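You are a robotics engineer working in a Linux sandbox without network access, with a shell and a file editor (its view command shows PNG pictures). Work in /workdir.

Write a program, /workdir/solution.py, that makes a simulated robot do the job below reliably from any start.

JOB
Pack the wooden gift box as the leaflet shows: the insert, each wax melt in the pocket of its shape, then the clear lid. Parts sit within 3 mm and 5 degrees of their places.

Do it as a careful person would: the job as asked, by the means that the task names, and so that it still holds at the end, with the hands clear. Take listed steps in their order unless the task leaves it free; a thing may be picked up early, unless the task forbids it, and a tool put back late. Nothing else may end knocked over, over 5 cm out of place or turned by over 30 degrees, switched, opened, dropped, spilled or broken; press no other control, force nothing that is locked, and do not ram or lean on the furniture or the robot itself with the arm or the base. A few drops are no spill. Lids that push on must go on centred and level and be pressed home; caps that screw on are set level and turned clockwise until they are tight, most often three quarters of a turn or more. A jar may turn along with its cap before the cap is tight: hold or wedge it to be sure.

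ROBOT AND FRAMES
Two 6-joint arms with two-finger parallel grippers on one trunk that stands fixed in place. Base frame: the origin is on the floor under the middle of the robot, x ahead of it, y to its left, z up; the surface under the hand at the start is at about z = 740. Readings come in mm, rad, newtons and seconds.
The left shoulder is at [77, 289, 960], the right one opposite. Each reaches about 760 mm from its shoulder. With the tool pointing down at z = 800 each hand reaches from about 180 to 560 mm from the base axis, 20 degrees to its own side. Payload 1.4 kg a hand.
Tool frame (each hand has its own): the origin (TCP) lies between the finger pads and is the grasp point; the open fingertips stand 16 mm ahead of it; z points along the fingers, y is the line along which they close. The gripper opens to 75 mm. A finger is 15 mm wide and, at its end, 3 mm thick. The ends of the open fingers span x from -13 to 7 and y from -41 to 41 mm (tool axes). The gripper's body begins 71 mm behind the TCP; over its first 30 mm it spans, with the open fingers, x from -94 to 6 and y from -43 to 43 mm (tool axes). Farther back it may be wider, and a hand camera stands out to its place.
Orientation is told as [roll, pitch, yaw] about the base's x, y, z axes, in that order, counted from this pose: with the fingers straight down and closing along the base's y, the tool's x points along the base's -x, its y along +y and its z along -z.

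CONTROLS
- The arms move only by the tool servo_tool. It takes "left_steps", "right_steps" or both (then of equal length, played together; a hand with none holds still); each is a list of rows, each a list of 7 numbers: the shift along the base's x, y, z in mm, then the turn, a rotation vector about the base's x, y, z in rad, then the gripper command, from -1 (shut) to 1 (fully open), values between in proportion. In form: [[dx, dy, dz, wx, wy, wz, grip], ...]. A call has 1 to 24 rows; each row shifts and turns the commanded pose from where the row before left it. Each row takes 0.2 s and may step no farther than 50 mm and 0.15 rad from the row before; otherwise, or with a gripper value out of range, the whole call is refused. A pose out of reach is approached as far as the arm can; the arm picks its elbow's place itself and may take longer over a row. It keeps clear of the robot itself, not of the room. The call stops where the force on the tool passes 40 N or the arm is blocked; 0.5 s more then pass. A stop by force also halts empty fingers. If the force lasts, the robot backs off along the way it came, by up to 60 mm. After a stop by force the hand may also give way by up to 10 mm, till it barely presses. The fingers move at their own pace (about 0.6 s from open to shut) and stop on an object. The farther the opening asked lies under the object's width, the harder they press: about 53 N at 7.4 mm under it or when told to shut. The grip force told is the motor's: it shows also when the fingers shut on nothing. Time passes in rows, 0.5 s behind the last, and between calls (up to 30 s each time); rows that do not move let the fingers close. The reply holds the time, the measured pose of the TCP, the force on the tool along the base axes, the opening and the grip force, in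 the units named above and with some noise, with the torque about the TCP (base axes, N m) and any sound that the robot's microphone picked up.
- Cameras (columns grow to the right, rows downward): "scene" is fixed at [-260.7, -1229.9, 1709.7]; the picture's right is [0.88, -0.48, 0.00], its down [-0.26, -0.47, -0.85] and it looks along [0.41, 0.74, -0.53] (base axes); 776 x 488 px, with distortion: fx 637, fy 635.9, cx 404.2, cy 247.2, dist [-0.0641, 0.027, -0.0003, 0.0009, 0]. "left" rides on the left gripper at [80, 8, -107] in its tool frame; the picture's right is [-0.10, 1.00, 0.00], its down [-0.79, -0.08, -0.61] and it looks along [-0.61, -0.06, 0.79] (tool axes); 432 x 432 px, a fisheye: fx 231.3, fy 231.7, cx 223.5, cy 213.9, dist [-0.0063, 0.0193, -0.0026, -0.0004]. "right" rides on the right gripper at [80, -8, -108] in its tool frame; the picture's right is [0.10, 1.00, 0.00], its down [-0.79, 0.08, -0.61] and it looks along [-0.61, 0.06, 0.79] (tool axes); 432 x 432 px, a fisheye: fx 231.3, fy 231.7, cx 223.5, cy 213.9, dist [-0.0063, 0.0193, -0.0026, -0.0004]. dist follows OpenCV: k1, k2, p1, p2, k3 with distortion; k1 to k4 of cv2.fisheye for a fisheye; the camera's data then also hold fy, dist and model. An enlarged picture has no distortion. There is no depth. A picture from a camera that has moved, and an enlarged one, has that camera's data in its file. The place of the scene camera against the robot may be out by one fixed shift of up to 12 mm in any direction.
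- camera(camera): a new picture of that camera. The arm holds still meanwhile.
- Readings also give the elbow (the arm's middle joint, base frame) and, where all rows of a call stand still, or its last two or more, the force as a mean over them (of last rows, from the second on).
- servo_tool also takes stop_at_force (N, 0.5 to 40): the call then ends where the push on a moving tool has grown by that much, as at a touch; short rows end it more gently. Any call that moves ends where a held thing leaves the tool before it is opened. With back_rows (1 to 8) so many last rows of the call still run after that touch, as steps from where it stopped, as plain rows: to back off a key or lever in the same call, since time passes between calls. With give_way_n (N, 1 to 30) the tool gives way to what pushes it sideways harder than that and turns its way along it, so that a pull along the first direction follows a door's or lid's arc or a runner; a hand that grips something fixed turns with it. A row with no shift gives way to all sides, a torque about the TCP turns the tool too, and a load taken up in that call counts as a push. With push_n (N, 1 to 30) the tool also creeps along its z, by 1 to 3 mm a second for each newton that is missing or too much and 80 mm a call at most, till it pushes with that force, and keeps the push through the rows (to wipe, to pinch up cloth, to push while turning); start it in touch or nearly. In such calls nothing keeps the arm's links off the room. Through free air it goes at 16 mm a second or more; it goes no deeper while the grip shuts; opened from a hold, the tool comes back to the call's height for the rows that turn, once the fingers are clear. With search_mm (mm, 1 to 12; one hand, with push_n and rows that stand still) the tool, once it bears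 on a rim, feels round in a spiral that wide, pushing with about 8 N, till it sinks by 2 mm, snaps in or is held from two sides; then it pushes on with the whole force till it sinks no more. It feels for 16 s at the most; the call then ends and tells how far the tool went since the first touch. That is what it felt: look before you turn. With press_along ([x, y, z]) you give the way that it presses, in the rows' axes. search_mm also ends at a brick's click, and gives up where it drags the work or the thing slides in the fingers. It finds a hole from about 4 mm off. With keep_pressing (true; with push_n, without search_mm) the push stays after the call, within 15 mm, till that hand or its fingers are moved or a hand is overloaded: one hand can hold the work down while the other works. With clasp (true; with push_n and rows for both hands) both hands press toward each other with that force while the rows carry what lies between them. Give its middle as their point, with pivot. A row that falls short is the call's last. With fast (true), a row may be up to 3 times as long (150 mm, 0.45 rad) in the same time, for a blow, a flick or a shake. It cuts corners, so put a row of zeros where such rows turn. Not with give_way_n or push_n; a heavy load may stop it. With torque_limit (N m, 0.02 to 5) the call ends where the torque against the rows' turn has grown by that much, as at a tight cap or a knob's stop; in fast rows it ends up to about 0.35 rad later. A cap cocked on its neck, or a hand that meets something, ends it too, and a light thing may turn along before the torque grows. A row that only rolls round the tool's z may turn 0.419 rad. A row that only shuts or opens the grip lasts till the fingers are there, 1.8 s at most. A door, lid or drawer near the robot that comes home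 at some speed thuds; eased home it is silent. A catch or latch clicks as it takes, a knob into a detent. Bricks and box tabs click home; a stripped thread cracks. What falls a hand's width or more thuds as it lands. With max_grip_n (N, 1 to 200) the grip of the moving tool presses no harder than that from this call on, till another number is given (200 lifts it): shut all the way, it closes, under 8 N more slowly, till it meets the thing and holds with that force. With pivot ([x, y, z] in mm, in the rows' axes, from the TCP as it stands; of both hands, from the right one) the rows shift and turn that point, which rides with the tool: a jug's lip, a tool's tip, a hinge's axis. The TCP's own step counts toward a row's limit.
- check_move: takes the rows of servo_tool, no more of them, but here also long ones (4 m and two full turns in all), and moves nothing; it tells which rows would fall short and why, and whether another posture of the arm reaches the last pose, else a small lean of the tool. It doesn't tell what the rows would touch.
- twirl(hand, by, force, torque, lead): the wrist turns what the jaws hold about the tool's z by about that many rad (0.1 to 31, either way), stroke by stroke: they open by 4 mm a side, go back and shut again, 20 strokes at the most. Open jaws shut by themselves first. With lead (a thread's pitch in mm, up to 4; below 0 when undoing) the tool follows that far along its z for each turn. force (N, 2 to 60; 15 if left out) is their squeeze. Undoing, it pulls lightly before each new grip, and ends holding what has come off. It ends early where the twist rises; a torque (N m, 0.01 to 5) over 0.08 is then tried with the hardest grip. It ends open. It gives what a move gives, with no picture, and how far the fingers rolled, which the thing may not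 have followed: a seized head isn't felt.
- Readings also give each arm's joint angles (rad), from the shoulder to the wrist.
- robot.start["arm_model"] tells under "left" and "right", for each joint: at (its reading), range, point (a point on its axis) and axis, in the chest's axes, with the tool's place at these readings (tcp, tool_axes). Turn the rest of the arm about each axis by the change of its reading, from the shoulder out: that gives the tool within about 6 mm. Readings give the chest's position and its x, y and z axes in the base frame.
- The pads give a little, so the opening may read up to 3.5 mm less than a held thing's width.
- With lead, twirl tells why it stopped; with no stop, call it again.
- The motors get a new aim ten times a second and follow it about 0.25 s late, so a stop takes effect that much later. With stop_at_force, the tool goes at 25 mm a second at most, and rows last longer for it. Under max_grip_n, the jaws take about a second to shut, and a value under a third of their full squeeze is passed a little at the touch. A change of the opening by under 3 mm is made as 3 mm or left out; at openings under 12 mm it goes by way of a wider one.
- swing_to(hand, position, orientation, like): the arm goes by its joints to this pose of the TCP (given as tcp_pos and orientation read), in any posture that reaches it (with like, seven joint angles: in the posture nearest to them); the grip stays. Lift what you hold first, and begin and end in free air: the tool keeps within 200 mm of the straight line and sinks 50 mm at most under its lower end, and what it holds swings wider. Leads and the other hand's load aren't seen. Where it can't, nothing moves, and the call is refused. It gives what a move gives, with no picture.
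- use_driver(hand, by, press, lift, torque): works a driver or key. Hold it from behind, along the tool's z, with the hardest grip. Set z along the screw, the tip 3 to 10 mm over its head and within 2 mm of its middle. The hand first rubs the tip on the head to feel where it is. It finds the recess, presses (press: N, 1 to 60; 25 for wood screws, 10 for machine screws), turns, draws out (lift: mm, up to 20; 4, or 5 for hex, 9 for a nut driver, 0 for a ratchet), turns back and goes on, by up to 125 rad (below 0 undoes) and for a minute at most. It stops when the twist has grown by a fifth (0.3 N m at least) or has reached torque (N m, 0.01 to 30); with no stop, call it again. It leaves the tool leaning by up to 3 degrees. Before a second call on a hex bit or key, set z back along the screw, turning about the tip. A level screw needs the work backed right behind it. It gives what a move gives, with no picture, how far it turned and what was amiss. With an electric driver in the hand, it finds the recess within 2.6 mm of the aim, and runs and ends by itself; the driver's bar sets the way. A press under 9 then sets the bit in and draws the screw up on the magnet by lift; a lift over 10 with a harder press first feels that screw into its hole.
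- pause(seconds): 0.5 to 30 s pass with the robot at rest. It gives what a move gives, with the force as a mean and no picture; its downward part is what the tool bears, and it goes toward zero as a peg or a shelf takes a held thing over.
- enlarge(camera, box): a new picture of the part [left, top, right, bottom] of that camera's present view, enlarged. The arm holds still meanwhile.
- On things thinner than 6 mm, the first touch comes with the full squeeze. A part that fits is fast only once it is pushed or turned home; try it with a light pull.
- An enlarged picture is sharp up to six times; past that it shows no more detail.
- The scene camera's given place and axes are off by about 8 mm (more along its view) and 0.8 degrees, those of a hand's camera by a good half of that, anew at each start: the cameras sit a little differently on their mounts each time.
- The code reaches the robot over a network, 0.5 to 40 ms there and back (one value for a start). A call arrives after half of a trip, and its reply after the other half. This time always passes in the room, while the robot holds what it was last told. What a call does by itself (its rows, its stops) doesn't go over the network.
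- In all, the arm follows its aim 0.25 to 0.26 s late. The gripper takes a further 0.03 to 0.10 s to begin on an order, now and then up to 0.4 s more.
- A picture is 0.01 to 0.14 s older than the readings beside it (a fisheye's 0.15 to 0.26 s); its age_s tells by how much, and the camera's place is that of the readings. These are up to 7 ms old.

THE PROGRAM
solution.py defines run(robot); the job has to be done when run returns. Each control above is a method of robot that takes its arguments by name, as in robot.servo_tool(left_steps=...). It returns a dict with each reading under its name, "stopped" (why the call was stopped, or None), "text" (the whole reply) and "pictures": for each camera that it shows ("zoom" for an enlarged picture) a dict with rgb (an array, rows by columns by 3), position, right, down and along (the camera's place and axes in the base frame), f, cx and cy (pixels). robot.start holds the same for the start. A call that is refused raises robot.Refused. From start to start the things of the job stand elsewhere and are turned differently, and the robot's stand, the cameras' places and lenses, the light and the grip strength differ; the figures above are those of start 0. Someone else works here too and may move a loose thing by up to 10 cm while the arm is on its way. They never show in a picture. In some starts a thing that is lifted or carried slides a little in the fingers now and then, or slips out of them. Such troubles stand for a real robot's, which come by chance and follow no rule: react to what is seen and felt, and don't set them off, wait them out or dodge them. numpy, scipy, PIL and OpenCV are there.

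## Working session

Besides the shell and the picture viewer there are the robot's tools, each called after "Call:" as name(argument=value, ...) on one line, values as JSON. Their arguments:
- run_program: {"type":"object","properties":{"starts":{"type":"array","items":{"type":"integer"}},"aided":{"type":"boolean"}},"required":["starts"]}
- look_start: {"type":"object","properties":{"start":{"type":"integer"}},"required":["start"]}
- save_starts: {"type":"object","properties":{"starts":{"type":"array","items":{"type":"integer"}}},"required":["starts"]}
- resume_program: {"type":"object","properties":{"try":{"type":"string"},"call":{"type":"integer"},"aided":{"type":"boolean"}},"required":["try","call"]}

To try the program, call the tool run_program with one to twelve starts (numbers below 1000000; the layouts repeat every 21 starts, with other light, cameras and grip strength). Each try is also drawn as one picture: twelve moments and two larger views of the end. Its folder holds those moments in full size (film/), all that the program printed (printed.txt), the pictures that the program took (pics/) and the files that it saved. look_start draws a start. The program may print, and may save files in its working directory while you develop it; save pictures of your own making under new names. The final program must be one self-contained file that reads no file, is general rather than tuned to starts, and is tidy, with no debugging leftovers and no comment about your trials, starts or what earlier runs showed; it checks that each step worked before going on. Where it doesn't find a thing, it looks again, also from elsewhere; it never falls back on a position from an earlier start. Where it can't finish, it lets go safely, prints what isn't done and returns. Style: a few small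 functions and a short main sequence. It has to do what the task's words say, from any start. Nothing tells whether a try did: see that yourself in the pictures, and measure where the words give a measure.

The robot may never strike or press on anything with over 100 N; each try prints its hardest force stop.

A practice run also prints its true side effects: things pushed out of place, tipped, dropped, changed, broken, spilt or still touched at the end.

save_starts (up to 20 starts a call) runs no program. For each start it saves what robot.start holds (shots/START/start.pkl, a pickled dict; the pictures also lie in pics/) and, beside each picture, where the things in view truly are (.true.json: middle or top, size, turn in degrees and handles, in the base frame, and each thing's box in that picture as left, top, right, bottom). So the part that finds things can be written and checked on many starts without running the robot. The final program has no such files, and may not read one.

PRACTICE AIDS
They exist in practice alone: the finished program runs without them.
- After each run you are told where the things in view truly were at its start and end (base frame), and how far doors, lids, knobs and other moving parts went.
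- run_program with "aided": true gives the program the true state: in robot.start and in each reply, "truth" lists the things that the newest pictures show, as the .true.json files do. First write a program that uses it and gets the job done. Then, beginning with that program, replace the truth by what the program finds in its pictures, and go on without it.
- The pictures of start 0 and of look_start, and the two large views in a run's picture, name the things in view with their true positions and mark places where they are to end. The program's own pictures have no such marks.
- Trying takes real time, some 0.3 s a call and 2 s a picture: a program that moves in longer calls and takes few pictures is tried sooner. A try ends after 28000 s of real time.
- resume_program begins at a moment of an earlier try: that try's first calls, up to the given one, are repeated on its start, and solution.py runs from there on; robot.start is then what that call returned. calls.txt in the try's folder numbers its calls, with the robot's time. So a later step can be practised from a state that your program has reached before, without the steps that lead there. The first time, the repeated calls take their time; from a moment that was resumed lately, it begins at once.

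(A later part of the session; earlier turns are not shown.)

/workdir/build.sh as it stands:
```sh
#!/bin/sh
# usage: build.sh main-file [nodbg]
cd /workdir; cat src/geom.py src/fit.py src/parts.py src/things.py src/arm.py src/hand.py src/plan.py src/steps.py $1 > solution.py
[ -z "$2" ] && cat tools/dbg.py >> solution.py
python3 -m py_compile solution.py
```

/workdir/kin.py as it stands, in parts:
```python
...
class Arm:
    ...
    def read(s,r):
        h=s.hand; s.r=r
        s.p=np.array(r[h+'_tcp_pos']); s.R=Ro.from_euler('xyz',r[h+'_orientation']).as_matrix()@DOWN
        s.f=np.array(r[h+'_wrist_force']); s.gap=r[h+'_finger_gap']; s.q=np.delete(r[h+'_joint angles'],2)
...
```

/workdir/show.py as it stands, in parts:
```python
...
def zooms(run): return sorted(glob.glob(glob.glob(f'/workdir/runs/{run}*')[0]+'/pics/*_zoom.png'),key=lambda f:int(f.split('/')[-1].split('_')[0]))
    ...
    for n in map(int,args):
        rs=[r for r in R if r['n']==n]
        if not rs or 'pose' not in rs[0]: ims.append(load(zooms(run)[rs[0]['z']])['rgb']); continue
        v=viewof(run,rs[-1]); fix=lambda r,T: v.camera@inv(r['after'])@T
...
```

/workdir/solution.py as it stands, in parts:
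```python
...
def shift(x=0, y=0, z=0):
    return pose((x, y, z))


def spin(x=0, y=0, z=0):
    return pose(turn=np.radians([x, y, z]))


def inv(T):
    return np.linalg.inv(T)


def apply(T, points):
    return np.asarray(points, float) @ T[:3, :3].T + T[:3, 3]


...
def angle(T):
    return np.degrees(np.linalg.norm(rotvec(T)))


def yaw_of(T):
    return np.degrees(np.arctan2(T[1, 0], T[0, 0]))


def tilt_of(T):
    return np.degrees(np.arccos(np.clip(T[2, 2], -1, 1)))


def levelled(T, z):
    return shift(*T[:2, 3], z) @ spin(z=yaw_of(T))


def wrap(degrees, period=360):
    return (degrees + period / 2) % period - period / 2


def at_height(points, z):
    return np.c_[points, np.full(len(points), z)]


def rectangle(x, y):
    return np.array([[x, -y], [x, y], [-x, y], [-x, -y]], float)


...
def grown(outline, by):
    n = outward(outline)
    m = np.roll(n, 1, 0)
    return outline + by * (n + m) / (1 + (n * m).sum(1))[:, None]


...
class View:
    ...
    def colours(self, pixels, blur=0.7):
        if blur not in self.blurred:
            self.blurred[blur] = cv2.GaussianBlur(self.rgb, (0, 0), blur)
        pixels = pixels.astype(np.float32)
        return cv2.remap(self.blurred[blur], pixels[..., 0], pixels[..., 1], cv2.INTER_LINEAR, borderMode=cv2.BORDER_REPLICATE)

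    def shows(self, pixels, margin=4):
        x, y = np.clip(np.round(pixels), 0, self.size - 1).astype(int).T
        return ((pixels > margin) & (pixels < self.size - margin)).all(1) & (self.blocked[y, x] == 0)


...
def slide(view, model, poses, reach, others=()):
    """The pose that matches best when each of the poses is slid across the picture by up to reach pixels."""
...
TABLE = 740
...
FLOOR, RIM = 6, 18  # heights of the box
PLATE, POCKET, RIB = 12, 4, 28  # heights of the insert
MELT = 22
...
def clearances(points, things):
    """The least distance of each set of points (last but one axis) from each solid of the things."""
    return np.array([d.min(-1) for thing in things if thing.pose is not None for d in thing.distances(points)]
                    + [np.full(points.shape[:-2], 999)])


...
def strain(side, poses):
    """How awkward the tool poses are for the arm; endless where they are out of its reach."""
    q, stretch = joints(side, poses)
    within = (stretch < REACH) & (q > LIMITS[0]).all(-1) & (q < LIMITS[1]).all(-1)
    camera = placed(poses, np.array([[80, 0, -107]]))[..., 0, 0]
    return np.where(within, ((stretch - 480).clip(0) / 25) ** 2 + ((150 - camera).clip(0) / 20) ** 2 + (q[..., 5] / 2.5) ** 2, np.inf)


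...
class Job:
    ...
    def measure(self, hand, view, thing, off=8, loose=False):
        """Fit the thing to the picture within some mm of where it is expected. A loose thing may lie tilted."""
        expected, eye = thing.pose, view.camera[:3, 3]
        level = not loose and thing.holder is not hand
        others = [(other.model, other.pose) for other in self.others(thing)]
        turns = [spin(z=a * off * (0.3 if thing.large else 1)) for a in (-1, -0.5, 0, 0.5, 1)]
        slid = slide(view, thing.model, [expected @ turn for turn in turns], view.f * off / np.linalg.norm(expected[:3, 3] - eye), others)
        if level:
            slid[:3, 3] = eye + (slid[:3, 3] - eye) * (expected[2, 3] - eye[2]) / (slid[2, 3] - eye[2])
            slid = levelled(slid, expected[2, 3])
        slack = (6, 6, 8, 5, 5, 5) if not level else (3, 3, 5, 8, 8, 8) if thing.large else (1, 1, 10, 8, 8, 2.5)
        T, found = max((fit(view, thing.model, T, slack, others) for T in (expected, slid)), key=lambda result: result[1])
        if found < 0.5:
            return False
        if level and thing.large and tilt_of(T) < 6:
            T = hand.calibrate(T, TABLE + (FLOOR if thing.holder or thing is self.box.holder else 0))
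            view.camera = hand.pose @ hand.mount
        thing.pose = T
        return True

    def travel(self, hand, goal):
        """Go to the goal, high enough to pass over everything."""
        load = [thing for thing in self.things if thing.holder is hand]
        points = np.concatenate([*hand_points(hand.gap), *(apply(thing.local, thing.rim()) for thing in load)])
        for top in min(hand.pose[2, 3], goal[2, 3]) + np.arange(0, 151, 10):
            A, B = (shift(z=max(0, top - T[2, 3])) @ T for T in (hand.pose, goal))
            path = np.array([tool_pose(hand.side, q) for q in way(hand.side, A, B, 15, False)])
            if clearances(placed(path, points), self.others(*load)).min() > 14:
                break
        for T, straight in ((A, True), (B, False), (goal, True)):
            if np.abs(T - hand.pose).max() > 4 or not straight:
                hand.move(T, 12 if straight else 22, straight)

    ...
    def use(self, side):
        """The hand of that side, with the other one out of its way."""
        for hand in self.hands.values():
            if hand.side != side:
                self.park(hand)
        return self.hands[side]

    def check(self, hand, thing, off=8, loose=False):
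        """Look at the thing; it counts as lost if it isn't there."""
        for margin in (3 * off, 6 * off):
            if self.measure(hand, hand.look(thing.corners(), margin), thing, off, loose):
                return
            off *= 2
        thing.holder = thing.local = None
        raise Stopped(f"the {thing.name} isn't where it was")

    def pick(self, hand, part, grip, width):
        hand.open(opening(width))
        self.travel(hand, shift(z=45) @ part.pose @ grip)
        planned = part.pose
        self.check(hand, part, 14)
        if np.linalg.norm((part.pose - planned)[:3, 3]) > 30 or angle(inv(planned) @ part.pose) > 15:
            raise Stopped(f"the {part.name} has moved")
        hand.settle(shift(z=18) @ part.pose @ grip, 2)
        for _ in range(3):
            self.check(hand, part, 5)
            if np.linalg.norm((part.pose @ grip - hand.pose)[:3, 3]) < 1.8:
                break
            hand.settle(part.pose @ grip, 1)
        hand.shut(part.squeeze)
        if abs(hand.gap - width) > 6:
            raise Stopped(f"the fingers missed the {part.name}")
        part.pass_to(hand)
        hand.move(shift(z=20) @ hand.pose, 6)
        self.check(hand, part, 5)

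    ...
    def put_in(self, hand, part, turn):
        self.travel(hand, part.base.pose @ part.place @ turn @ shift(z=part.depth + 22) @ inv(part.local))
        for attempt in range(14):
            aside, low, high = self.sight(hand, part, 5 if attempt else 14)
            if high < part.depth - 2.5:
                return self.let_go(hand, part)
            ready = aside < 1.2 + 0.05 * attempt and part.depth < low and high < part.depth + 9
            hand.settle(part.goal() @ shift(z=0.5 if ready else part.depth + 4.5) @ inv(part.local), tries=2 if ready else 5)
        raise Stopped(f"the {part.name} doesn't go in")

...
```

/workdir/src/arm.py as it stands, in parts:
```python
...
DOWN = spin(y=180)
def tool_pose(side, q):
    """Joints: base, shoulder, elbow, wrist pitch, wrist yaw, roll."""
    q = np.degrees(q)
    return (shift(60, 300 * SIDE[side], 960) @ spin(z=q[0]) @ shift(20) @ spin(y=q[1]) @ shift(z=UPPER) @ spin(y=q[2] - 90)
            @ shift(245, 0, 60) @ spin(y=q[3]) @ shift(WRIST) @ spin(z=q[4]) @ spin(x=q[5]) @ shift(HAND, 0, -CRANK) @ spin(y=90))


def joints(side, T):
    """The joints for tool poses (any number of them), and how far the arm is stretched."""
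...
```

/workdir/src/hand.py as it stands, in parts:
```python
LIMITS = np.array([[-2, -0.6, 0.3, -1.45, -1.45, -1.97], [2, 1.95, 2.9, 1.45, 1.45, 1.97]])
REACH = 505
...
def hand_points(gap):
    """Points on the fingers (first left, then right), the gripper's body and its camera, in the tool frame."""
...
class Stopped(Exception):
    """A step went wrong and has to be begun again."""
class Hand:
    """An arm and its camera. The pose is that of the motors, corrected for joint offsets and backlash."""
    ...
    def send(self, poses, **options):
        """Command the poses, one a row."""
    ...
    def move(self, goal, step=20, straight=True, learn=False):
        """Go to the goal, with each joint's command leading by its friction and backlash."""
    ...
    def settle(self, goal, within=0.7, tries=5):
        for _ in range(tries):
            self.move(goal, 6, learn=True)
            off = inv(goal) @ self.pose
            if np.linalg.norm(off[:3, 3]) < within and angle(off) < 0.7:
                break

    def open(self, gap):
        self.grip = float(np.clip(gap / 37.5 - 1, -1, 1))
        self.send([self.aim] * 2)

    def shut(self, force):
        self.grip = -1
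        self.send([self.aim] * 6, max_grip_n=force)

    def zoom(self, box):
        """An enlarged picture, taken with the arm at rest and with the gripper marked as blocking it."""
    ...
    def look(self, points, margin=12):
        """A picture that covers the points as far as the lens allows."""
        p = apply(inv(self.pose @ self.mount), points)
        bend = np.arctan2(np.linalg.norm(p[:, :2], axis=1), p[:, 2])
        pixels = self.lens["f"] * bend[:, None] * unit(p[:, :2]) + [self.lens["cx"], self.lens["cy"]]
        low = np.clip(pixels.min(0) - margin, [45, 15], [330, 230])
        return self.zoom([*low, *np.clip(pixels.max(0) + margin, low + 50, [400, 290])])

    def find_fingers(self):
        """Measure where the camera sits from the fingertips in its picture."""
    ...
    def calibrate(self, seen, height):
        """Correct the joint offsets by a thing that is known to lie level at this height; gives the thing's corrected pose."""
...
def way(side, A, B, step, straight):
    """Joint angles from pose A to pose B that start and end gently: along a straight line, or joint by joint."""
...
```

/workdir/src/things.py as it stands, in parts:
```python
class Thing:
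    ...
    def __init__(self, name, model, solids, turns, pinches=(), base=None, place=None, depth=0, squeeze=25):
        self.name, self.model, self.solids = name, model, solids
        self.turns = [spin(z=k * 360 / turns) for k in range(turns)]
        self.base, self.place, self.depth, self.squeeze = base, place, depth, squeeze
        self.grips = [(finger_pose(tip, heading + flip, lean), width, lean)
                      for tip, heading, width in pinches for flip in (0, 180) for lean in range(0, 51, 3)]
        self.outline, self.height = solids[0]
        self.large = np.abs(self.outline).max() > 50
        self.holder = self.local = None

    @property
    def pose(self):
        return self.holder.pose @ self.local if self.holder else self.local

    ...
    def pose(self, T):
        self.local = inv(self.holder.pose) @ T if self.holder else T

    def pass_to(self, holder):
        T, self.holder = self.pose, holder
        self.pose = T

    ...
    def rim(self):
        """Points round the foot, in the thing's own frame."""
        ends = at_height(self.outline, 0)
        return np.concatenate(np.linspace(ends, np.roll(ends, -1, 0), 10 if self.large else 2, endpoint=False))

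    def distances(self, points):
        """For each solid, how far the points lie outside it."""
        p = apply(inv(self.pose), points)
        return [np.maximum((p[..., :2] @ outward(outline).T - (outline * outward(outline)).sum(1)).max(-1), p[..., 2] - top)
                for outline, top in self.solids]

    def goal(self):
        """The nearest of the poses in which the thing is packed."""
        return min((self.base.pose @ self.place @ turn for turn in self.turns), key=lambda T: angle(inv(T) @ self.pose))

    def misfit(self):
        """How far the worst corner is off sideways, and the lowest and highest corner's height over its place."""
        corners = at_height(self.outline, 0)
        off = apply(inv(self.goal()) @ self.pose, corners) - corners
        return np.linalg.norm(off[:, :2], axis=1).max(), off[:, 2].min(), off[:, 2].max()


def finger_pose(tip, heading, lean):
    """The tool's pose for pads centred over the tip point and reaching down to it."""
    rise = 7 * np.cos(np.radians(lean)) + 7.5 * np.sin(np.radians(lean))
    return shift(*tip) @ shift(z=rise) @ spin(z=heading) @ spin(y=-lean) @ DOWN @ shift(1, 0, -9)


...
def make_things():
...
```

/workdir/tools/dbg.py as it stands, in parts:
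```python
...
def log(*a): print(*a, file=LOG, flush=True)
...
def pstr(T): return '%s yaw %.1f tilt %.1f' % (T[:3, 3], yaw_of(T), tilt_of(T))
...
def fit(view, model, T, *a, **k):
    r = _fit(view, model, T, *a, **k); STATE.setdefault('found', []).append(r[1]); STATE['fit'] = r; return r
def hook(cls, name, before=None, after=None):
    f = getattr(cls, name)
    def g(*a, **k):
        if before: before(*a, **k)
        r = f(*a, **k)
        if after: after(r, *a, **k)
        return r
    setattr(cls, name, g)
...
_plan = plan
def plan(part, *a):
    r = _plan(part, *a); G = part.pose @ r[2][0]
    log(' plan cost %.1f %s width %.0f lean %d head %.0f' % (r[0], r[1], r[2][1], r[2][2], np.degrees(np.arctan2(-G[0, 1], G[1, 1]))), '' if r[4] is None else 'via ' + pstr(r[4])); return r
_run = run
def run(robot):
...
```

View /workdir/v/f.png

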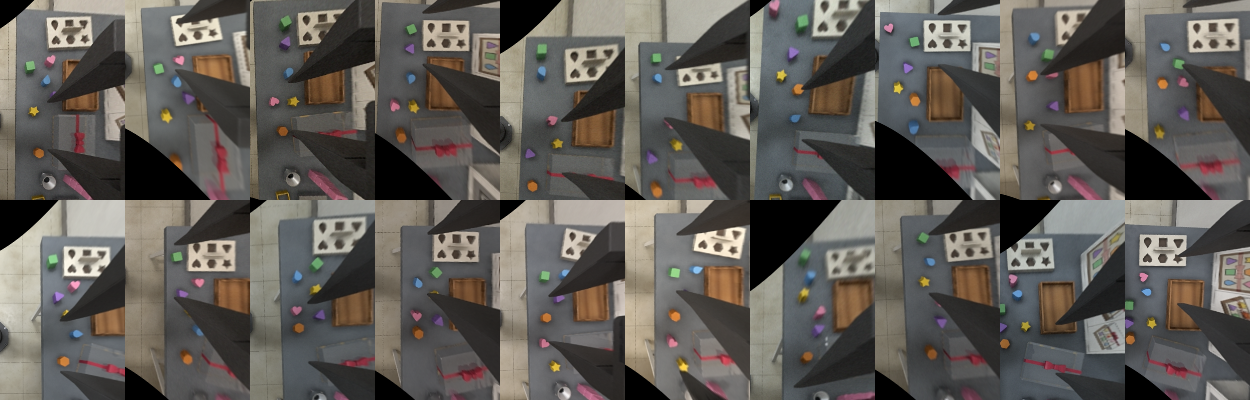

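```bash
cd /workdir && cat > src/spot.py <<'EOF'


# ---------------------------------------------------------------- spotting things by colour and size

SHADES = {  # hue, its tolerance, least and most saturation, least brightness against the table's
    "box": (27, 14, 0.33, 1, 0), "insert": (0, 180, 0, 0.33, 1.45), "lid": (350, 14, 0.36, 1, 0),
    "star": (49, 12, 0.4, 1, 0), "hexagon": (28, 9, 0.45, 1, 0), "heart": (338, 18, 0.2, 0.65, 0),
    "triangle": (268, 28, 0.22, 1, 0), "square": (122, 38, 0.18, 1, 0), "drop": (210, 14, 0.32, 1, 0),
}
CELL = 4
GRID = np.stack(np.meshgrid(np.arange(100, 860, CELL), np.arange(-620, 620, CELL)), -1)


def stencil(thing, yaw):
    """Weights for the top view: above 0 where the thing shows its colour, below 0 round it."""
    outlines = [rectangle(106, 6), rectangle(38, 12)] if thing.name == "lid" else [thing.outline]
    half = int(np.linalg.norm(outlines[0], axis=1).max() / CELL) + 5
    inside = np.zeros((2 * half + 1,) * 2, np.uint8)
    for outline in outlines:
        corners = apply(spin(z=yaw), at_height(grown(outline, -2), 0))[:, :2] / CELL + half
        cv2.fillPoly(inside, [np.round(corners * 16).astype(np.int32)], 1, shift=4)
    near, far = (cv2.dilate(inside, cv2.getStructuringElement(cv2.MORPH_ELLIPSE, (k, k))) for k in (5, 11))
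    return (inside / inside.sum() - (far - near) / (far - near).sum()).astype(np.float32)


def likely_poses(view, thing):
    """The few poses on the table at which the picture's colours suit the thing best."""
    pixels = view.pixels(np.dstack([GRID, np.full(GRID.shape[:2], TABLE + thing.height * (0.6 if thing.height == MELT else 1))]))
    seen = view.shows(pixels.reshape(-1, 2)).reshape(GRID.shape[:2])
    hue, saturation, value = cv2.cvtColor(view.colours(pixels) / 255, cv2.COLOR_RGB2HSV).transpose(2, 0, 1)
    shade, tolerance, pale, strong, bright = SHADES[thing.name]
    suits = seen & (np.abs(wrap(hue - shade)) <= tolerance) & (saturation >= pale) & (saturation <= strong)
    suits &= value > max(0.1, bright * np.percentile(value[seen], 35))
    yaws = range(0, 180, 5) if thing.large else [0]
    scores = np.array([cv2.filter2D(suits.astype(np.float32), -1, stencil(thing, yaw)) for yaw in yaws])
    for _ in range(3):
        k, row, column = np.unravel_index(scores.argmax(), scores.shape)
        if scores[k, row, column] > 0.4:
            yield shift(*GRID[row, column], TABLE) @ spin(z=yaws[k])
        scores[:, np.linalg.norm(GRID - GRID[row, column], axis=-1) < (80 if thing.large else 30)] = 0
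EOF
cat > src/plan.py <<'EOF'


# ---------------------------------------------------------------- choosing grips


def placed(poses, points):
    return points @ np.swapaxes(poses[..., :3, :3], -1, -2) + poses[..., None, :3, 3]


def clearances(points, things):
    """The least distance of each set of points (last but one axis) from each solid of the things."""
    return np.array([d.min(-1) for thing in things for d in thing.distances(points)] + [np.full(points.shape[:-2], 999)])


def opening(width):
    return width + 14


def strain(side, poses):
    """How awkward the tool poses are for the arm; endless where they are out of its reach."""
    q, stretch = joints(side, poses)
    within = (stretch < REACH) & (q > LIMITS[0]).all(-1) & (q < LIMITS[1]).all(-1)
    lean = np.degrees(np.arccos(-poses[..., 2, 2].clip(-1, 1)))
    camera_x = placed(poses, np.array([[80, 0, -107]]))[..., 0, 0]
    cost = ((stretch - 480).clip(0) / 25) ** 2 + (lean / 45) ** 4 + (q[..., 5] / 2.5) ** 2 + ((150 - camera_x).clip(0) / 20) ** 2
    return np.where(within, cost, np.inf)


def grip_costs(grips, poses, others=()):
    """The cost of holding a part, by its pose, the arm and the grip; it rises where the others are in the hand's way."""
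    tools = np.array(poses)[:, None] @ np.array([grip for grip, _ in grips])
    cost = np.stack([strain(side, tools) for side in SIDE], 1)
    if others:
        points = placed(tools, np.array([np.concatenate(hand_points(opening(width))) for _, width in grips]))
        cost += (((5 - clearances(points, others)).clip(0) / 3) ** 3).sum(0).clip(0, 1000)[:, None]
    return cost


def end_costs(part, grips, others, nearer=0):
    """The same for the part in its place, by the way round that it goes in. Held by its rib, the insert would hide the box."""
    poses = [shift(-nearer) @ part.base.pose @ part.place @ turn for turn in part.turns]
    cost = grip_costs(grips, poses, [thing for thing in others if thing.name != "box" and not nearer])
    return np.where([width > 8 for _, width in grips], cost, np.inf)


def free_poses(part, box, others):
    """Poses in front of the box or beside it in which the part and the fingers have room, and how crowded they are."""
    xs, ys = (range(-140, 1, 20), range(-260, 261, 20)) if part.large else (range(-215, -110, 20), range(-240, 241, 30))
    poses = np.array([shift(*box.home + (x, y), TABLE) @ spin(z=yaw) for x in xs for y in ys for yaw in range(0, 360, 15)])
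    room = clearances(placed(poses, np.r_[part.rim(), part.rim() / 2]), others).min(0)
    need = 15 if part.large else 25
    return poses[room > need / 2], ((need - room[room > need / 2]).clip(0) / 5) ** 2


def plan(part, box, others, regrip=False):
    """The arm, grip and target pose for the part, and whether that is its place or a spot to take it again from."""
    if isinstance(part.holder, Hand):
        grips = [(inv(part.local), part.holder.gap)]
        start = np.array([[0 if side == part.holder.side else np.inf] for side in SIDE])
    else:
        grips, start = part.grips, grip_costs(part.grips, [part.pose], others)[0]
    best_end = end_costs(part, part.grips, others).min(0)
    targets = [part.base.pose @ part.place @ turn for turn in part.turns]
    cost = start + end_costs(part, grips, others) + (1000 if regrip else 0)
    if cost.min() > best_end.min() + 3:
        spots, crowding = free_poses(part, box, others)
        onward = (grip_costs(part.grips, spots) + best_end).min((1, 2)) + crowding + 1.5
        onward += np.linalg.norm(spots[:, :3, 3] - part.pose[:3, 3], axis=1) / 400
        targets, cost = [*targets, *spots], np.r_[cost, start + grip_costs(grips, spots) + onward[:, None, None]]
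    if cost.min() == np.inf:
        raise Stopped(f"the {part.name} or its place is out of reach")
    target, arm, grip = np.unravel_index(cost.argmin(), cost.shape)
    return list(SIDE)[arm], grips[grip], targets[target], target < len(part.turns)
EOF
python3 - <<'EOF'
s=open('/workdir/src/things.py').read()
s=s.replace("heading + flip, lean), width, lean)","heading + flip, lean), width)").replace("        self.holder = self.local = None\n","        self.holder, self.local, self.lost = None, shift(450, 0, TABLE), True\n")
open('/workdir/src/things.py','w').write(s)
EOF
cat > src/steps.py <<'EOF'


# ---------------------------------------------------------------- the steps

PARK = {side: shift(290, 390 * sign, 940) @ spin(z=-15 * sign) @ DOWN for side, sign in SIDE.items()}
LOOKOUTS = [(side, shift(x, y * SIDE[side], 930) @ spin(y=-lean) @ DOWN)
            for spots in ([(460, 170, 10), (330, 170, 0)], [(540, 120, 18), (480, 300, 10), (330, 300, 0), (400, 30, 5)])
            for side in SIDE for x, y, lean in spots]


class Job:
    def __init__(self, robot):
        self.hands = {side: Hand(robot, side) for side in SIDE}
        self.box, self.insert, self.melts, self.lid = make_things()
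        self.things = [self.box, self.insert, self.lid, *self.melts]
        self.drawn = 0

    def others(self, *parts):
        return [thing for thing in self.things if thing not in parts and not thing.lost]

    # ---- moving

    def travel(self, hand, goal):
        """Go to the goal, high enough to pass over everything."""
        load = [thing for thing in self.things if thing.holder is hand]
        points = np.concatenate([*hand_points(hand.gap), *(apply(thing.local, thing.rim()) for thing in load)])
        for top in min(hand.pose[2, 3], goal[2, 3]) + np.arange(0, 151, 10):
            A, B = (shift(z=max(0, top - T[2, 3])) @ T for T in (hand.pose, goal))
            path = placed(np.array([tool_pose(hand.side, q) for q in way(hand.side, A, B, 15, False)]), points)
            if path[..., 2].min() > TABLE + 20 and clearances(path, self.others(*load)).min() > 14:
                break
        if top > hand.pose[2, 3] + 2:
            hand.move(A, 12)
        hand.move(B, 22, straight=False)
        if top > goal[2, 3] + 2:
            hand.move(goal, 12)

    def park(self, hand):
        if np.linalg.norm((hand.pose - PARK[hand.side])[:3, 3]) > 30:
            hand.rise(max(0, 860 - hand.pose[2, 3]), 15)
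            self.travel(hand, PARK[hand.side])

    def use(self, side):
        """The hand of that side, with the other one out of its way."""
        for hand in self.hands.values():
            if hand.side != side:
                self.park(hand)
        return self.hands[side]

    # ---- seeing

    def measure(self, hand, view, thing, off, loose=False, turns=None, need=0.5):
        """Fit the thing to the picture within some mm of where it is expected. A loose thing may lie tilted."""
        level = not loose and thing.holder is not hand
        expected, eye = levelled(thing.pose, self.floor(thing)) if level else thing.pose, view.camera[:3, 3]
        others = [(other.model, other.pose) for other in self.others(thing)]
        turns = turns or [spin(z=k * off * (0.15 if thing.large else 0.5)) for k in range(-2, 3)]
        slid = slide(view, thing.model, [expected @ turn for turn in turns], view.f * off / np.linalg.norm(expected[:3, 3] - eye), others)
        if level:
            slid[:3, 3] = eye + (slid[:3, 3] - eye) * (expected[2, 3] - eye[2]) / (slid[2, 3] - eye[2])
            slid = levelled(slid, expected[2, 3])
        slack = (6, 6, 8, 5, 5, 5) if not level else (3, 3, 5, 8, 8, 8) if thing.large else (1, 1, 10, 8, 8, 2.5)
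        T, found = max((fit(view, thing.model, T, slack, others) for T in (expected, slid)), key=lambda result: result[1])
        if found < need:
            return False
        if level and thing.large and tilt_of(T) < 7:
            T = hand.calibrate(T, expected[2, 3])
            view.camera = hand.pose @ hand.mount
        thing.pose, thing.lost = T, False
        return True

    def floor(self, thing):
        """The height on which the thing stands."""
        if thing is self.insert:
            return TABLE + (FLOOR if self.box.holder else 0)
        return TABLE if thing is self.box or not thing.holder else self.floor(thing.base) + thing.place[2, 3]

    def check(self, hand, thing, off, loose=False):
        """Look at the thing, and again more widely; it counts as lost if it isn't there."""
        if not any(self.measure(hand, hand.look(thing.corners(), 3 * reach), thing, reach, loose) for reach in (off, 2 * off)):
            thing.lost = thing.holder is not hand
            raise Stopped(f"the {thing.name} isn't where it was")

    def survey(self, hand):
        """Look for the lost things from where the hand is."""
        view = hand.zoom([70, 70, 370, 260])
        for thing in (thing for thing in self.things if thing.lost):
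            yaws = (0, 180, -5, 5, 175, 185) if thing.large else range(0, 360 // len(thing.turns), 12)
            last = thing.pose
            for thing.pose in likely_poses(view, thing):
                if self.measure(hand, hand.look(thing.corners(), 14), thing, 16, turns=[spin(z=yaw) for yaw in yaws], need=0.6):
                    view.camera = hand.pose @ hand.mount
                    break
            else:
                thing.pose = last

    def search(self):
        """Go from one lookout to the next till nothing is lost."""
        for side, lookout in LOOKOUTS:
            if not any(thing.lost for thing in self.things):
                break
            hand = self.use(side)
            self.travel(hand, lookout)
            self.survey(hand)
        if not self.box.lost and self.box.home is None:
            self.box.home = self.box.pose[:2, 3]
        if not self.box.holder and yaw_of(self.box.pose) > 0:
            self.box.pose = self.box.pose @ spin(z=180)

    def sight(self, hand, part, off):
        """Measure the part and what it goes into in one picture; gives the part's misfit."""
        guide = self.box if part is self.insert else self.insert
        view = hand.look(np.r_[part.corners(), apply(part.pose, at_height(rectangle(50, 50), 0))])
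        if not self.measure(hand, view, part, 4, loose=True):
            self.check(hand, part, 8, loose=True)
        if not self.measure(hand, view, guide, off):
            self.check(hand, guide, 2 * off)
        return part.misfit()

    # ---- handling

    def pick(self, hand, part, grip, width):
        hand.open(opening(width))
        self.travel(hand, shift(z=45) @ part.pose @ grip)
        planned = part.pose
        self.check(hand, part, 14)
        if np.linalg.norm((part.pose - planned)[:3, 3]) > 30 or angle(inv(planned) @ part.pose) > 15:
            raise Stopped(f"the {part.name} has moved")
        hand.settle(shift(z=18) @ part.pose @ grip, 2)
        for _ in range(4):
            self.check(hand, part, 5)
            if np.linalg.norm((part.pose @ grip - hand.pose)[:3, 3]) < 1.8:
                break
            hand.settle(part.pose @ grip, 1)
        hand.shut(part.squeeze)
        if abs(hand.gap - width) > min(6, 0.6 * width):
            raise Stopped(f"the fingers missed the {part.name}")
        part.pass_to(hand)
        hand.rise(22)
        self.check(hand, part, 5)

    def let_go(self, hand, part):
        part.pass_to(None)
        hand.open(hand.gap + 12)
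        hand.rise(30)

    def put_down(self, hand, part, spot):
        self.travel(hand, shift(z=25) @ spot @ inv(part.local))
        self.measure(hand, hand.look(part.corners()), part, 6)
        hand.settle(spot @ inv(part.local), 1.5, 2)
        self.let_go(hand, part)
        self.check(hand, part, 8)

    def put_in(self, hand, part, goal):
        """Line the part up just over its place and lower it, till it has gone in; gives whether it then sits right."""
        self.travel(hand, goal @ shift(z=part.depth + 24) @ inv(part.local))
        for attempt in range(14):
            aside, low, high = self.sight(hand, part, 5 if attempt else 14)
            if high < part.depth - 2.5:
                self.let_go(hand, part)
                aside, low, high = self.sight(hand, part, 6)
                return aside < 3 and high < 2.5
            ready = aside < 1.2 + 0.05 * attempt and part.depth < low and high < part.depth + 9
            hand.settle(part.goal() @ shift(z=0.5 if ready else part.depth + 4.5) @ inv(part.local), tries=2 if ready else 5)
        raise Stopped(f"the {part.name} doesn't go in")

    def recover(self, part):
        """After a step that went wrong: bring the hands up, and give up as lost what has left the fingers."""
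        for hand in self.hands.values():
            if hand.grip == -1 and (part.holder is not hand or hand.is_empty()):
                part.pass_to(None)
                part.lost = True
                hand.open(hand.gap + 12)
            if hand.pose[2, 3] < TABLE + 110:
                hand.rise(35)

    def pack(self, part):
        """Bring the part into its place, with a new try after each mishap."""
        mishaps = 0
        for _ in range(12):
            try:
                self.search()
                if part.lost or part.base.lost:
                    break
                if not part.holder:
                    self.draw_near(part)
                    side, grip, _, _ = plan(part, self.box, self.others(part))
                    self.pick(self.use(side), part, *grip)
                    mishaps = 0
                side, _, target, final = plan(part, self.box, self.others(part), regrip=mishaps > 1)
                if not final:
                    self.put_down(self.use(side), part, target)
                elif self.put_in(self.use(side), part, target):
                    (self.box if part is self.insert else part).pass_to(self.insert)
                    return True
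            except Stopped as trouble:
                print(trouble)
                mishaps += 1
                self.recover(part)
        return False

    # ---- bringing the box within reach

    def shove(self, tip, leans, gap, by):
        """Slide the box away from the robot, or toward it, with both fingertips at this point of the insert's frame."""
        grips = [(finger_pose(tip, 90, lean), gap) for lean in leans]
        cost = grip_costs(grips, [self.insert.pose, self.insert.pose @ shift(y=by)]).sum(0)
        arm, k = np.unravel_index(cost.argmin(), cost.shape)
        hand = self.use(list(SIDE)[arm])
        hand.open(gap)
        self.travel(hand, shift(z=45) @ self.insert.pose @ grips[k][0])
        self.check(hand, self.insert, 12)
        before = self.insert.pose
        hand.settle(before @ grips[k][0], 1.5)
        hand.move(before @ shift(y=by + 8 * np.sign(by)) @ grips[k][0], 5)
        self.insert.pose = before @ shift(y=by)
        hand.move(before @ shift(y=by) @ grips[k][0], 5)
        hand.rise(45)
        self.check(hand, self.insert, 12)
        self.drawn -= (inv(before) @ self.insert.pose)[1, 3]

    def draw_near(self, part):
        """Draw the box nearer by the insert's rib if the arms reach the part's place badly and the table is free."""
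        loose = [thing for thing in self.others(self.insert) if not thing.holder]
        nearer = 0
        while part is not self.insert and nearer < 170 and end_costs(part, part.grips, (), nearer).min() > (0.7 if part.large else 2.6):
            if clearances(apply(shift(-nearer - 10) @ self.box.pose, self.box.rim()), loose).min() < 8:
                break
            nearer += 10
        if nearer > 10:
            self.shove((0, 22, PLATE + 3), range(24, 51, 3), 54, -nearer)

    def push_back(self):
        if self.drawn > 25:
            self.shove((0, -89, -2), [46], 60, self.drawn)
EOF
python3 - <<'EOF'
s=open('/workdir/src/hand.py').read()
s=s.replace('''    def open(self, gap):''','''    def rise(self, by, step=6):
        self.move(shift(z=by) @ self.pose, step)

    def is_empty(self):
        self.send([self.aim] * 4)
        return self.gap < 2

    def open(self, gap):''')
open('/workdir/src/hand.py','w').write(s)
s=open('/workdir/src/things.py').read()
s=s.replace("self.holder, self.local, self.lost = None, shift(450, 0, TABLE), True","self.holder, self.local, self.lost, self.home = None, shift(450, 0, TABLE), True, None")
open('/workdir/src/things.py','w').write(s)
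s=open('/workdir/tools/dbg.py').read()
a=s.index("def plan(part, *a):"); b=s.index("_run = run")
s=s[:a]+'''def plan(part, *a, **k):
    r = _plan(part, *a, **k); G = part.pose @ r[1][0]; hd = lambda G: np.degrees(np.arctan2(-G[0, 1], G[1, 1]))
    log(' plan %s width %.0f lean %.0f head %.0f>%.0f' % (r[0], r[1][1], np.degrees(np.arccos(-G[2, 2].clip(-1, 1))), hd(G), hd(r[2] @ r[1][0])), '' if r[3] else 'via ' + pstr(r[2])); return r
_print = print
def print(*a): log('PRINT #%d' % STATE['n'], *a); _print(*a)
hook(Job, 'survey', None, lambda r, job, hand: log('SURVEY #%d lost' % STATE['n'], [t.name for t in job.things if t.lost]))
hook(Hand, 'zoom', None, lambda v, h, box: REC.append(dict(n=STATE['n'], z=STATE['z'], name='zoom', camera=v.camera, gap=h.gap, mount=h.mount, hand=h.pose, truth=STATE['truth'])))
'''+s[b:]
s=s.replace("'drag'","'shove', 'recover'")
open('/workdir/tools/dbg.py','w').write(s)
s=open('/workdir/show.py').read()
s=s.replace("rs=[r for r in R if r['n']==n]\n        if not rs or 'pose' not in rs[0]: ims.append(load(zooms(run)[rs[0]['z']])['rgb']); continue","r0=[r for r in R if r['n']==n]; rs=[r for r in r0 if 'pose' in r]\n        if not rs: ims.append(cv2.resize(load(zooms(run)[r0[0]['z']])['rgb'],None,fx=k,fy=k)); continue")
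open('/workdir/show.py','w').write(s)
EOF
cat > src/main.py <<'EOF'


def run(robot):
    job = Job(robot)
    for hand in job.hands.values():
        hand.find_fingers()
    for part in [job.insert, *job.melts, job.lid]:
        if not job.pack(part):
            print("not done:", part.name)
            return
    job.push_back()
    for hand in job.hands.values():
        job.park(hand)
EOF
sed -i 's#src/things.py src/arm.py#src/things.py src/spot.py src/arm.py#; s#src/steps.py $1#src/steps.py ${1:-src/main.py}#' build.sh; ./build.sh
```

```text
(no output)
```

Call:
run_program(starts=[3], aided=true)

```text
start 3: the program crashed; ended at 0 s after 1 calls; force stops 0; side effects: none; picture: runs/012_start3/film.png
truly, at the start (base frame, mm): cream box insert middle [521.0, -258.0, 754.0], turned -1.0 degrees; pink heart wax melt middle [287.0, -280.0, 751.0], turned 157.0 degrees; orange hexagon wax melt middle [392.0, -7.0, 751.0], turned -56.0 degrees; yellow star wax melt middle [328.0, -54.0, 751.0], turned -91.0 degrees; blue drop wax melt middle [392.0, 98.0, 751.0], turned -126.0 degrees; green square wax melt middle [385.0, -233.0, 751.0], turned 76.0 degrees; purple triangle wax melt middle [364.0, -132.0, 751.0], turned -96.0 degrees; clear ribboned lid middle [508.0, 224.0, 767.0], turned 1.0 degrees; wooden gift box middle [518.0, -25.0, 749.0], turned -90.0 degrees; mould funnel middle [373.0, 365.0, 754.0], turned -80.0 degrees; pink mould half middle [478.0, 370.0, 786.0], turned -70.0 degrees; yellow mould band middle [343.0, 465.0, 746.0], turned -99.0 degrees; leaflet middle [733.0, -23.0, 873.0], turned -90.0 degrees
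truly, at the end (base frame, mm): cream box insert middle [521.0, -258.0, 754.0], turned -1.0 degrees; pink heart wax melt middle [287.0, -280.0, 751.0], turned 157.0 degrees; orange hexagon wax melt middle [392.0, -7.0, 751.0], turned -56.0 degrees; yellow star wax melt middle [328.0, -54.0, 751.0], turned -91.0 degrees; blue drop wax melt middle [392.0, 98.0, 751.0], turned -126.0 degrees; green square wax melt middle [385.0, -233.0, 751.0], turned 76.0 degrees; purple triangle wax melt middle [364.0, -132.0, 751.0], turned -96.0 degrees; clear ribboned lid middle [508.0, 224.0, 767.0], turned 1.0 degrees; wooden gift box middle [518.0, -25.0, 749.0], turned -90.0 degrees; mould funnel middle [373.0, 365.0, 754.0], turned -80.0 degrees; pink mould half middle [478.0, 370.0, 786.0], turned -70.0 degrees; yellow mould band middle [343.0, 465.0, 746.0], turned -99.0 degrees; leaflet middle [733.0, -23.0, 873.0], turned -90.0 degrees
Traceback (most recent call last):
  File "solution.py", line 1047, in run
    try: _run(Spy(robot))
         ~~~~^^^^^^^^^^^^
  File "solution.py", line 975, in run
    hand.find_fingers()
    ~~~~~~~~~~~~~~~~~^^
  File "solution.py", line 1018, in g
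    if after: after(r, *a, **k)
              ~~~~~^^^^^^^^^^^^
  File "solution.py", line 1035, in <lambda>
    hook(Hand, 'find_fingers', None, lambda r, h: log('fingers', h.side, '%.2f' % STATE['fit'][1], (h.mount @ inv(h.told_mount))[:3, 3]))
                                                  ~~~^^^^^^^^^^^^^^^^^^^^^^^^^^^^^^^^^^^^^^^^^^^^^^^^^^^^^^^^^^^^^^^^^^^^^^^^^^^^^^^^^^^
  File "solution.py", line 989, in log
    def log(*a): print(*a, file=LOG, flush=True)
                 ~~~~~^^^^^^^^^^^^^^^^^^^^^^^^^^
TypeError: print() got an unexpected keyword argument 'file'

During handling of the above exception, another exception occurred:

Traceback (most recent call last):
  File "solution.py", line 1048, in run
    except Exception: log(traceback.format_exc()); print(traceback.format_exc()[-600:])
                      ~~~^^^^^^^^^^^^^^^^^^^^^^^^
  File "solution.py", line 989, in log
    def log(*a): print(*a, file=LOG, flush=True)
                 ~~~~~^^^^^^^^^^^^^^^^^^^^^^^^^^
TypeError: print() got an unexpected keyword argument 'file'
```

```bash
cd /workdir && cat build.sh && wc -l src/*.py tools/*.py && cat tools/dbg.py
```

```text
#!/bin/sh
# usage: build.sh main-file [nodbg]
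cd /workdir; cat src/geom.py src/fit.py src/parts.py src/things.py src/spot.py src/arm.py src/hand.py src/plan.py src/steps.py ${1:-src/main.py} > solution.py
[ -z "$2" ] && cat tools/dbg.py >> solution.py
python3 -m py_compile solution.py
   31 src/arm.py
  186 src/fit.py
   84 src/geom.py
  158 src/hand.py
   13 src/main.py
   82 src/parts.py
   73 src/plan.py
   40 src/spot.py
  235 src/steps.py
   80 src/things.py
   41 tools/ba.py
   68 tools/dbg.py
   23 tools/h.py
 1114 total


# ================================================================ dev harness (not part of the final program)
import pickle, time, traceback
np.set_printoptions(precision=1, suppress=True, linewidth=200)
LOG = open('log.txt', 'w'); REC = []; STATE = dict(n=0, truth=[], t=0)
def log(*a): print(*a, file=LOG, flush=True)
class Spy:
    def __init__(s, robot): s.r = robot; s.start = robot.start; s.Refused = robot.Refused
    def __getattr__(s, name):
        def call(**k):
            r = getattr(s.r, name)(**k); STATE['n'] += 1; STATE['z'] = STATE.get('z', -1) + (name == 'enlarge')
            if r.get('truth'): STATE['truth'] = r['truth']
            STATE['t'] = r.get('time_s', STATE['t']); STATE['last'] = r
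            if r.get('stopped'): log('   !!STOP', r['stopped'])
            for line in str(r.get('text', '')).split('\n'):
                if any(w in line.lower() for w in ('sound', 'thud', 'click', 'hear', 'short', 'keeps clear')): log('   !!', line[:200])
            return r
        return call
def truth_of(name):
    key = {'box': 'gift box', 'insert': 'insert', 'lid': 'ribboned lid'}.get(name, name + ' wax')
    for t in STATE['truth']:
        if key in t['name']: return t
def tstr(name):
    t = truth_of(name)
    return '' if not t else 'true %s z%s yaw %s tilt %s' % (t['centre'][:2], t['foot_top_z'][0], t['yaw'], t['tilt'])
def pstr(T): return '%s yaw %.1f tilt %.1f' % (T[:3, 3], yaw_of(T), tilt_of(T))
_fit = fit
def fit(view, model, T, *a, **k):
    r = _fit(view, model, T, *a, **k); STATE.setdefault('found', []).append(r[1]); STATE['fit'] = r; return r
def hook(cls, name, before=None, after=None):
    f = getattr(cls, name)
    def g(*a, **k):
        if before: before(*a, **k)
        r = f(*a, **k)
        if after: after(r, *a, **k)
        return r
    setattr(cls, name, g)
def m0(job, hand, view, thing, *a, **k):
    STATE['found'] = []
    REC.append(dict(n=STATE['n'], z=STATE['z'], name=thing.name, camera=view.camera.copy(), prior=thing.pose.copy(), hand=hand.pose, gap=hand.gap, side=hand.side, args=(a, k),
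                    motors=hand.motors.copy(), play=hand.play.copy(), offsets=hand.offsets.copy(), mount=hand.mount, held=thing.holder is hand,
                    others=[(o.name, o.pose) for o in job.others(thing)], truth=STATE['truth']))
def m1(r, job, hand, view, thing, *a, **k):
    REC[-1].update(ok=r, pose=thing.pose.copy(), found=STATE['found'], after=view.camera.copy())
    log('  #%d %s %s %s f%d' % (STATE['n'], thing.name, 'ok' if r else 'FAIL', '/'.join('%.2f' % f for f in STATE['found']), view.f), pstr(thing.pose), tstr(thing.name))
hook(Job, 'measure', m0, m1)
hook(Job, 'sight', None, lambda r, *a, **k: log('  misfit %.1f %.1f %.1f' % r, apply(inv(a[2].goal()), a[2].pose[:3, 3]), np.degrees(rotvec(inv(a[2].goal()) @ a[2].pose))))
for nm in ('pick', 'put_in', 'put_down', 'let_go', 'pack', 'shove', 'recover'):
    if hasattr(Job, nm): hook(Job, nm, lambda *a, nm=nm, **k: log('%s #%d t%.0f' % (nm.upper(), STATE['n'], STATE['t']), *[getattr(x, 'name', getattr(x, 'side', '')) for x in a[1:]]))
hook(Hand, 'settle', lambda h, *a, **k: STATE.update(n0=STATE['n']), lambda r, h, goal, *a, **k: log('  settle x%d' % (STATE['n'] - STATE['n0']), (h.pose - goal)[:3, 3], '%.1fdeg' % angle(inv(goal) @ h.pose), 'F', np.array(STATE['last'][h.side + '_wrist_force'])))
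hook(Hand, 'shut', None, lambda r, h, *a: log('  shut gap', h.gap, STATE['last'][h.side + '_gripper_force']))
hook(Hand, 'find_fingers', None, lambda r, h: log('fingers', h.side, '%.2f' % STATE['fit'][1], (h.mount @ inv(h.told_mount))[:3, 3]))
_plan = plan
def plan(part, *a, **k):
    r = _plan(part, *a, **k); G = part.pose @ r[1][0]; hd = lambda G: np.degrees(np.arctan2(-G[0, 1], G[1, 1]))
    log(' plan %s width %.0f lean %.0f head %.0f>%.0f' % (r[0], r[1][1], np.degrees(np.arccos(-G[2, 2].clip(-1, 1))), hd(G), hd(r[2] @ r[1][0])), '' if r[3] else 'via ' + pstr(r[2])); return r
_print = print
def print(*a): log('PRINT #%d' % STATE['n'], *a); _print(*a)
hook(Job, 'survey', None, lambda r, job, hand: log('SURVEY #%d lost' % STATE['n'], [t.name for t in job.things if t.lost]))
hook(Hand, 'zoom', None, lambda v, h, box: REC.append(dict(n=STATE['n'], z=STATE['z'], name='zoom', camera=v.camera, gap=h.gap, mount=h.mount, hand=h.pose, truth=STATE['truth'])))
_run = run
def run(robot):
    t0 = time.process_time()
    try: _run(Spy(robot))
    except Exception: log(traceback.format_exc()); print(traceback.format_exc()[-600:])
    log('END calls %d sim %.0f cpu %.0f' % (STATE['n'], STATE['t'], time.process_time() - t0))
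    pickle.dump(REC, open('rec.pkl', 'wb'))
```

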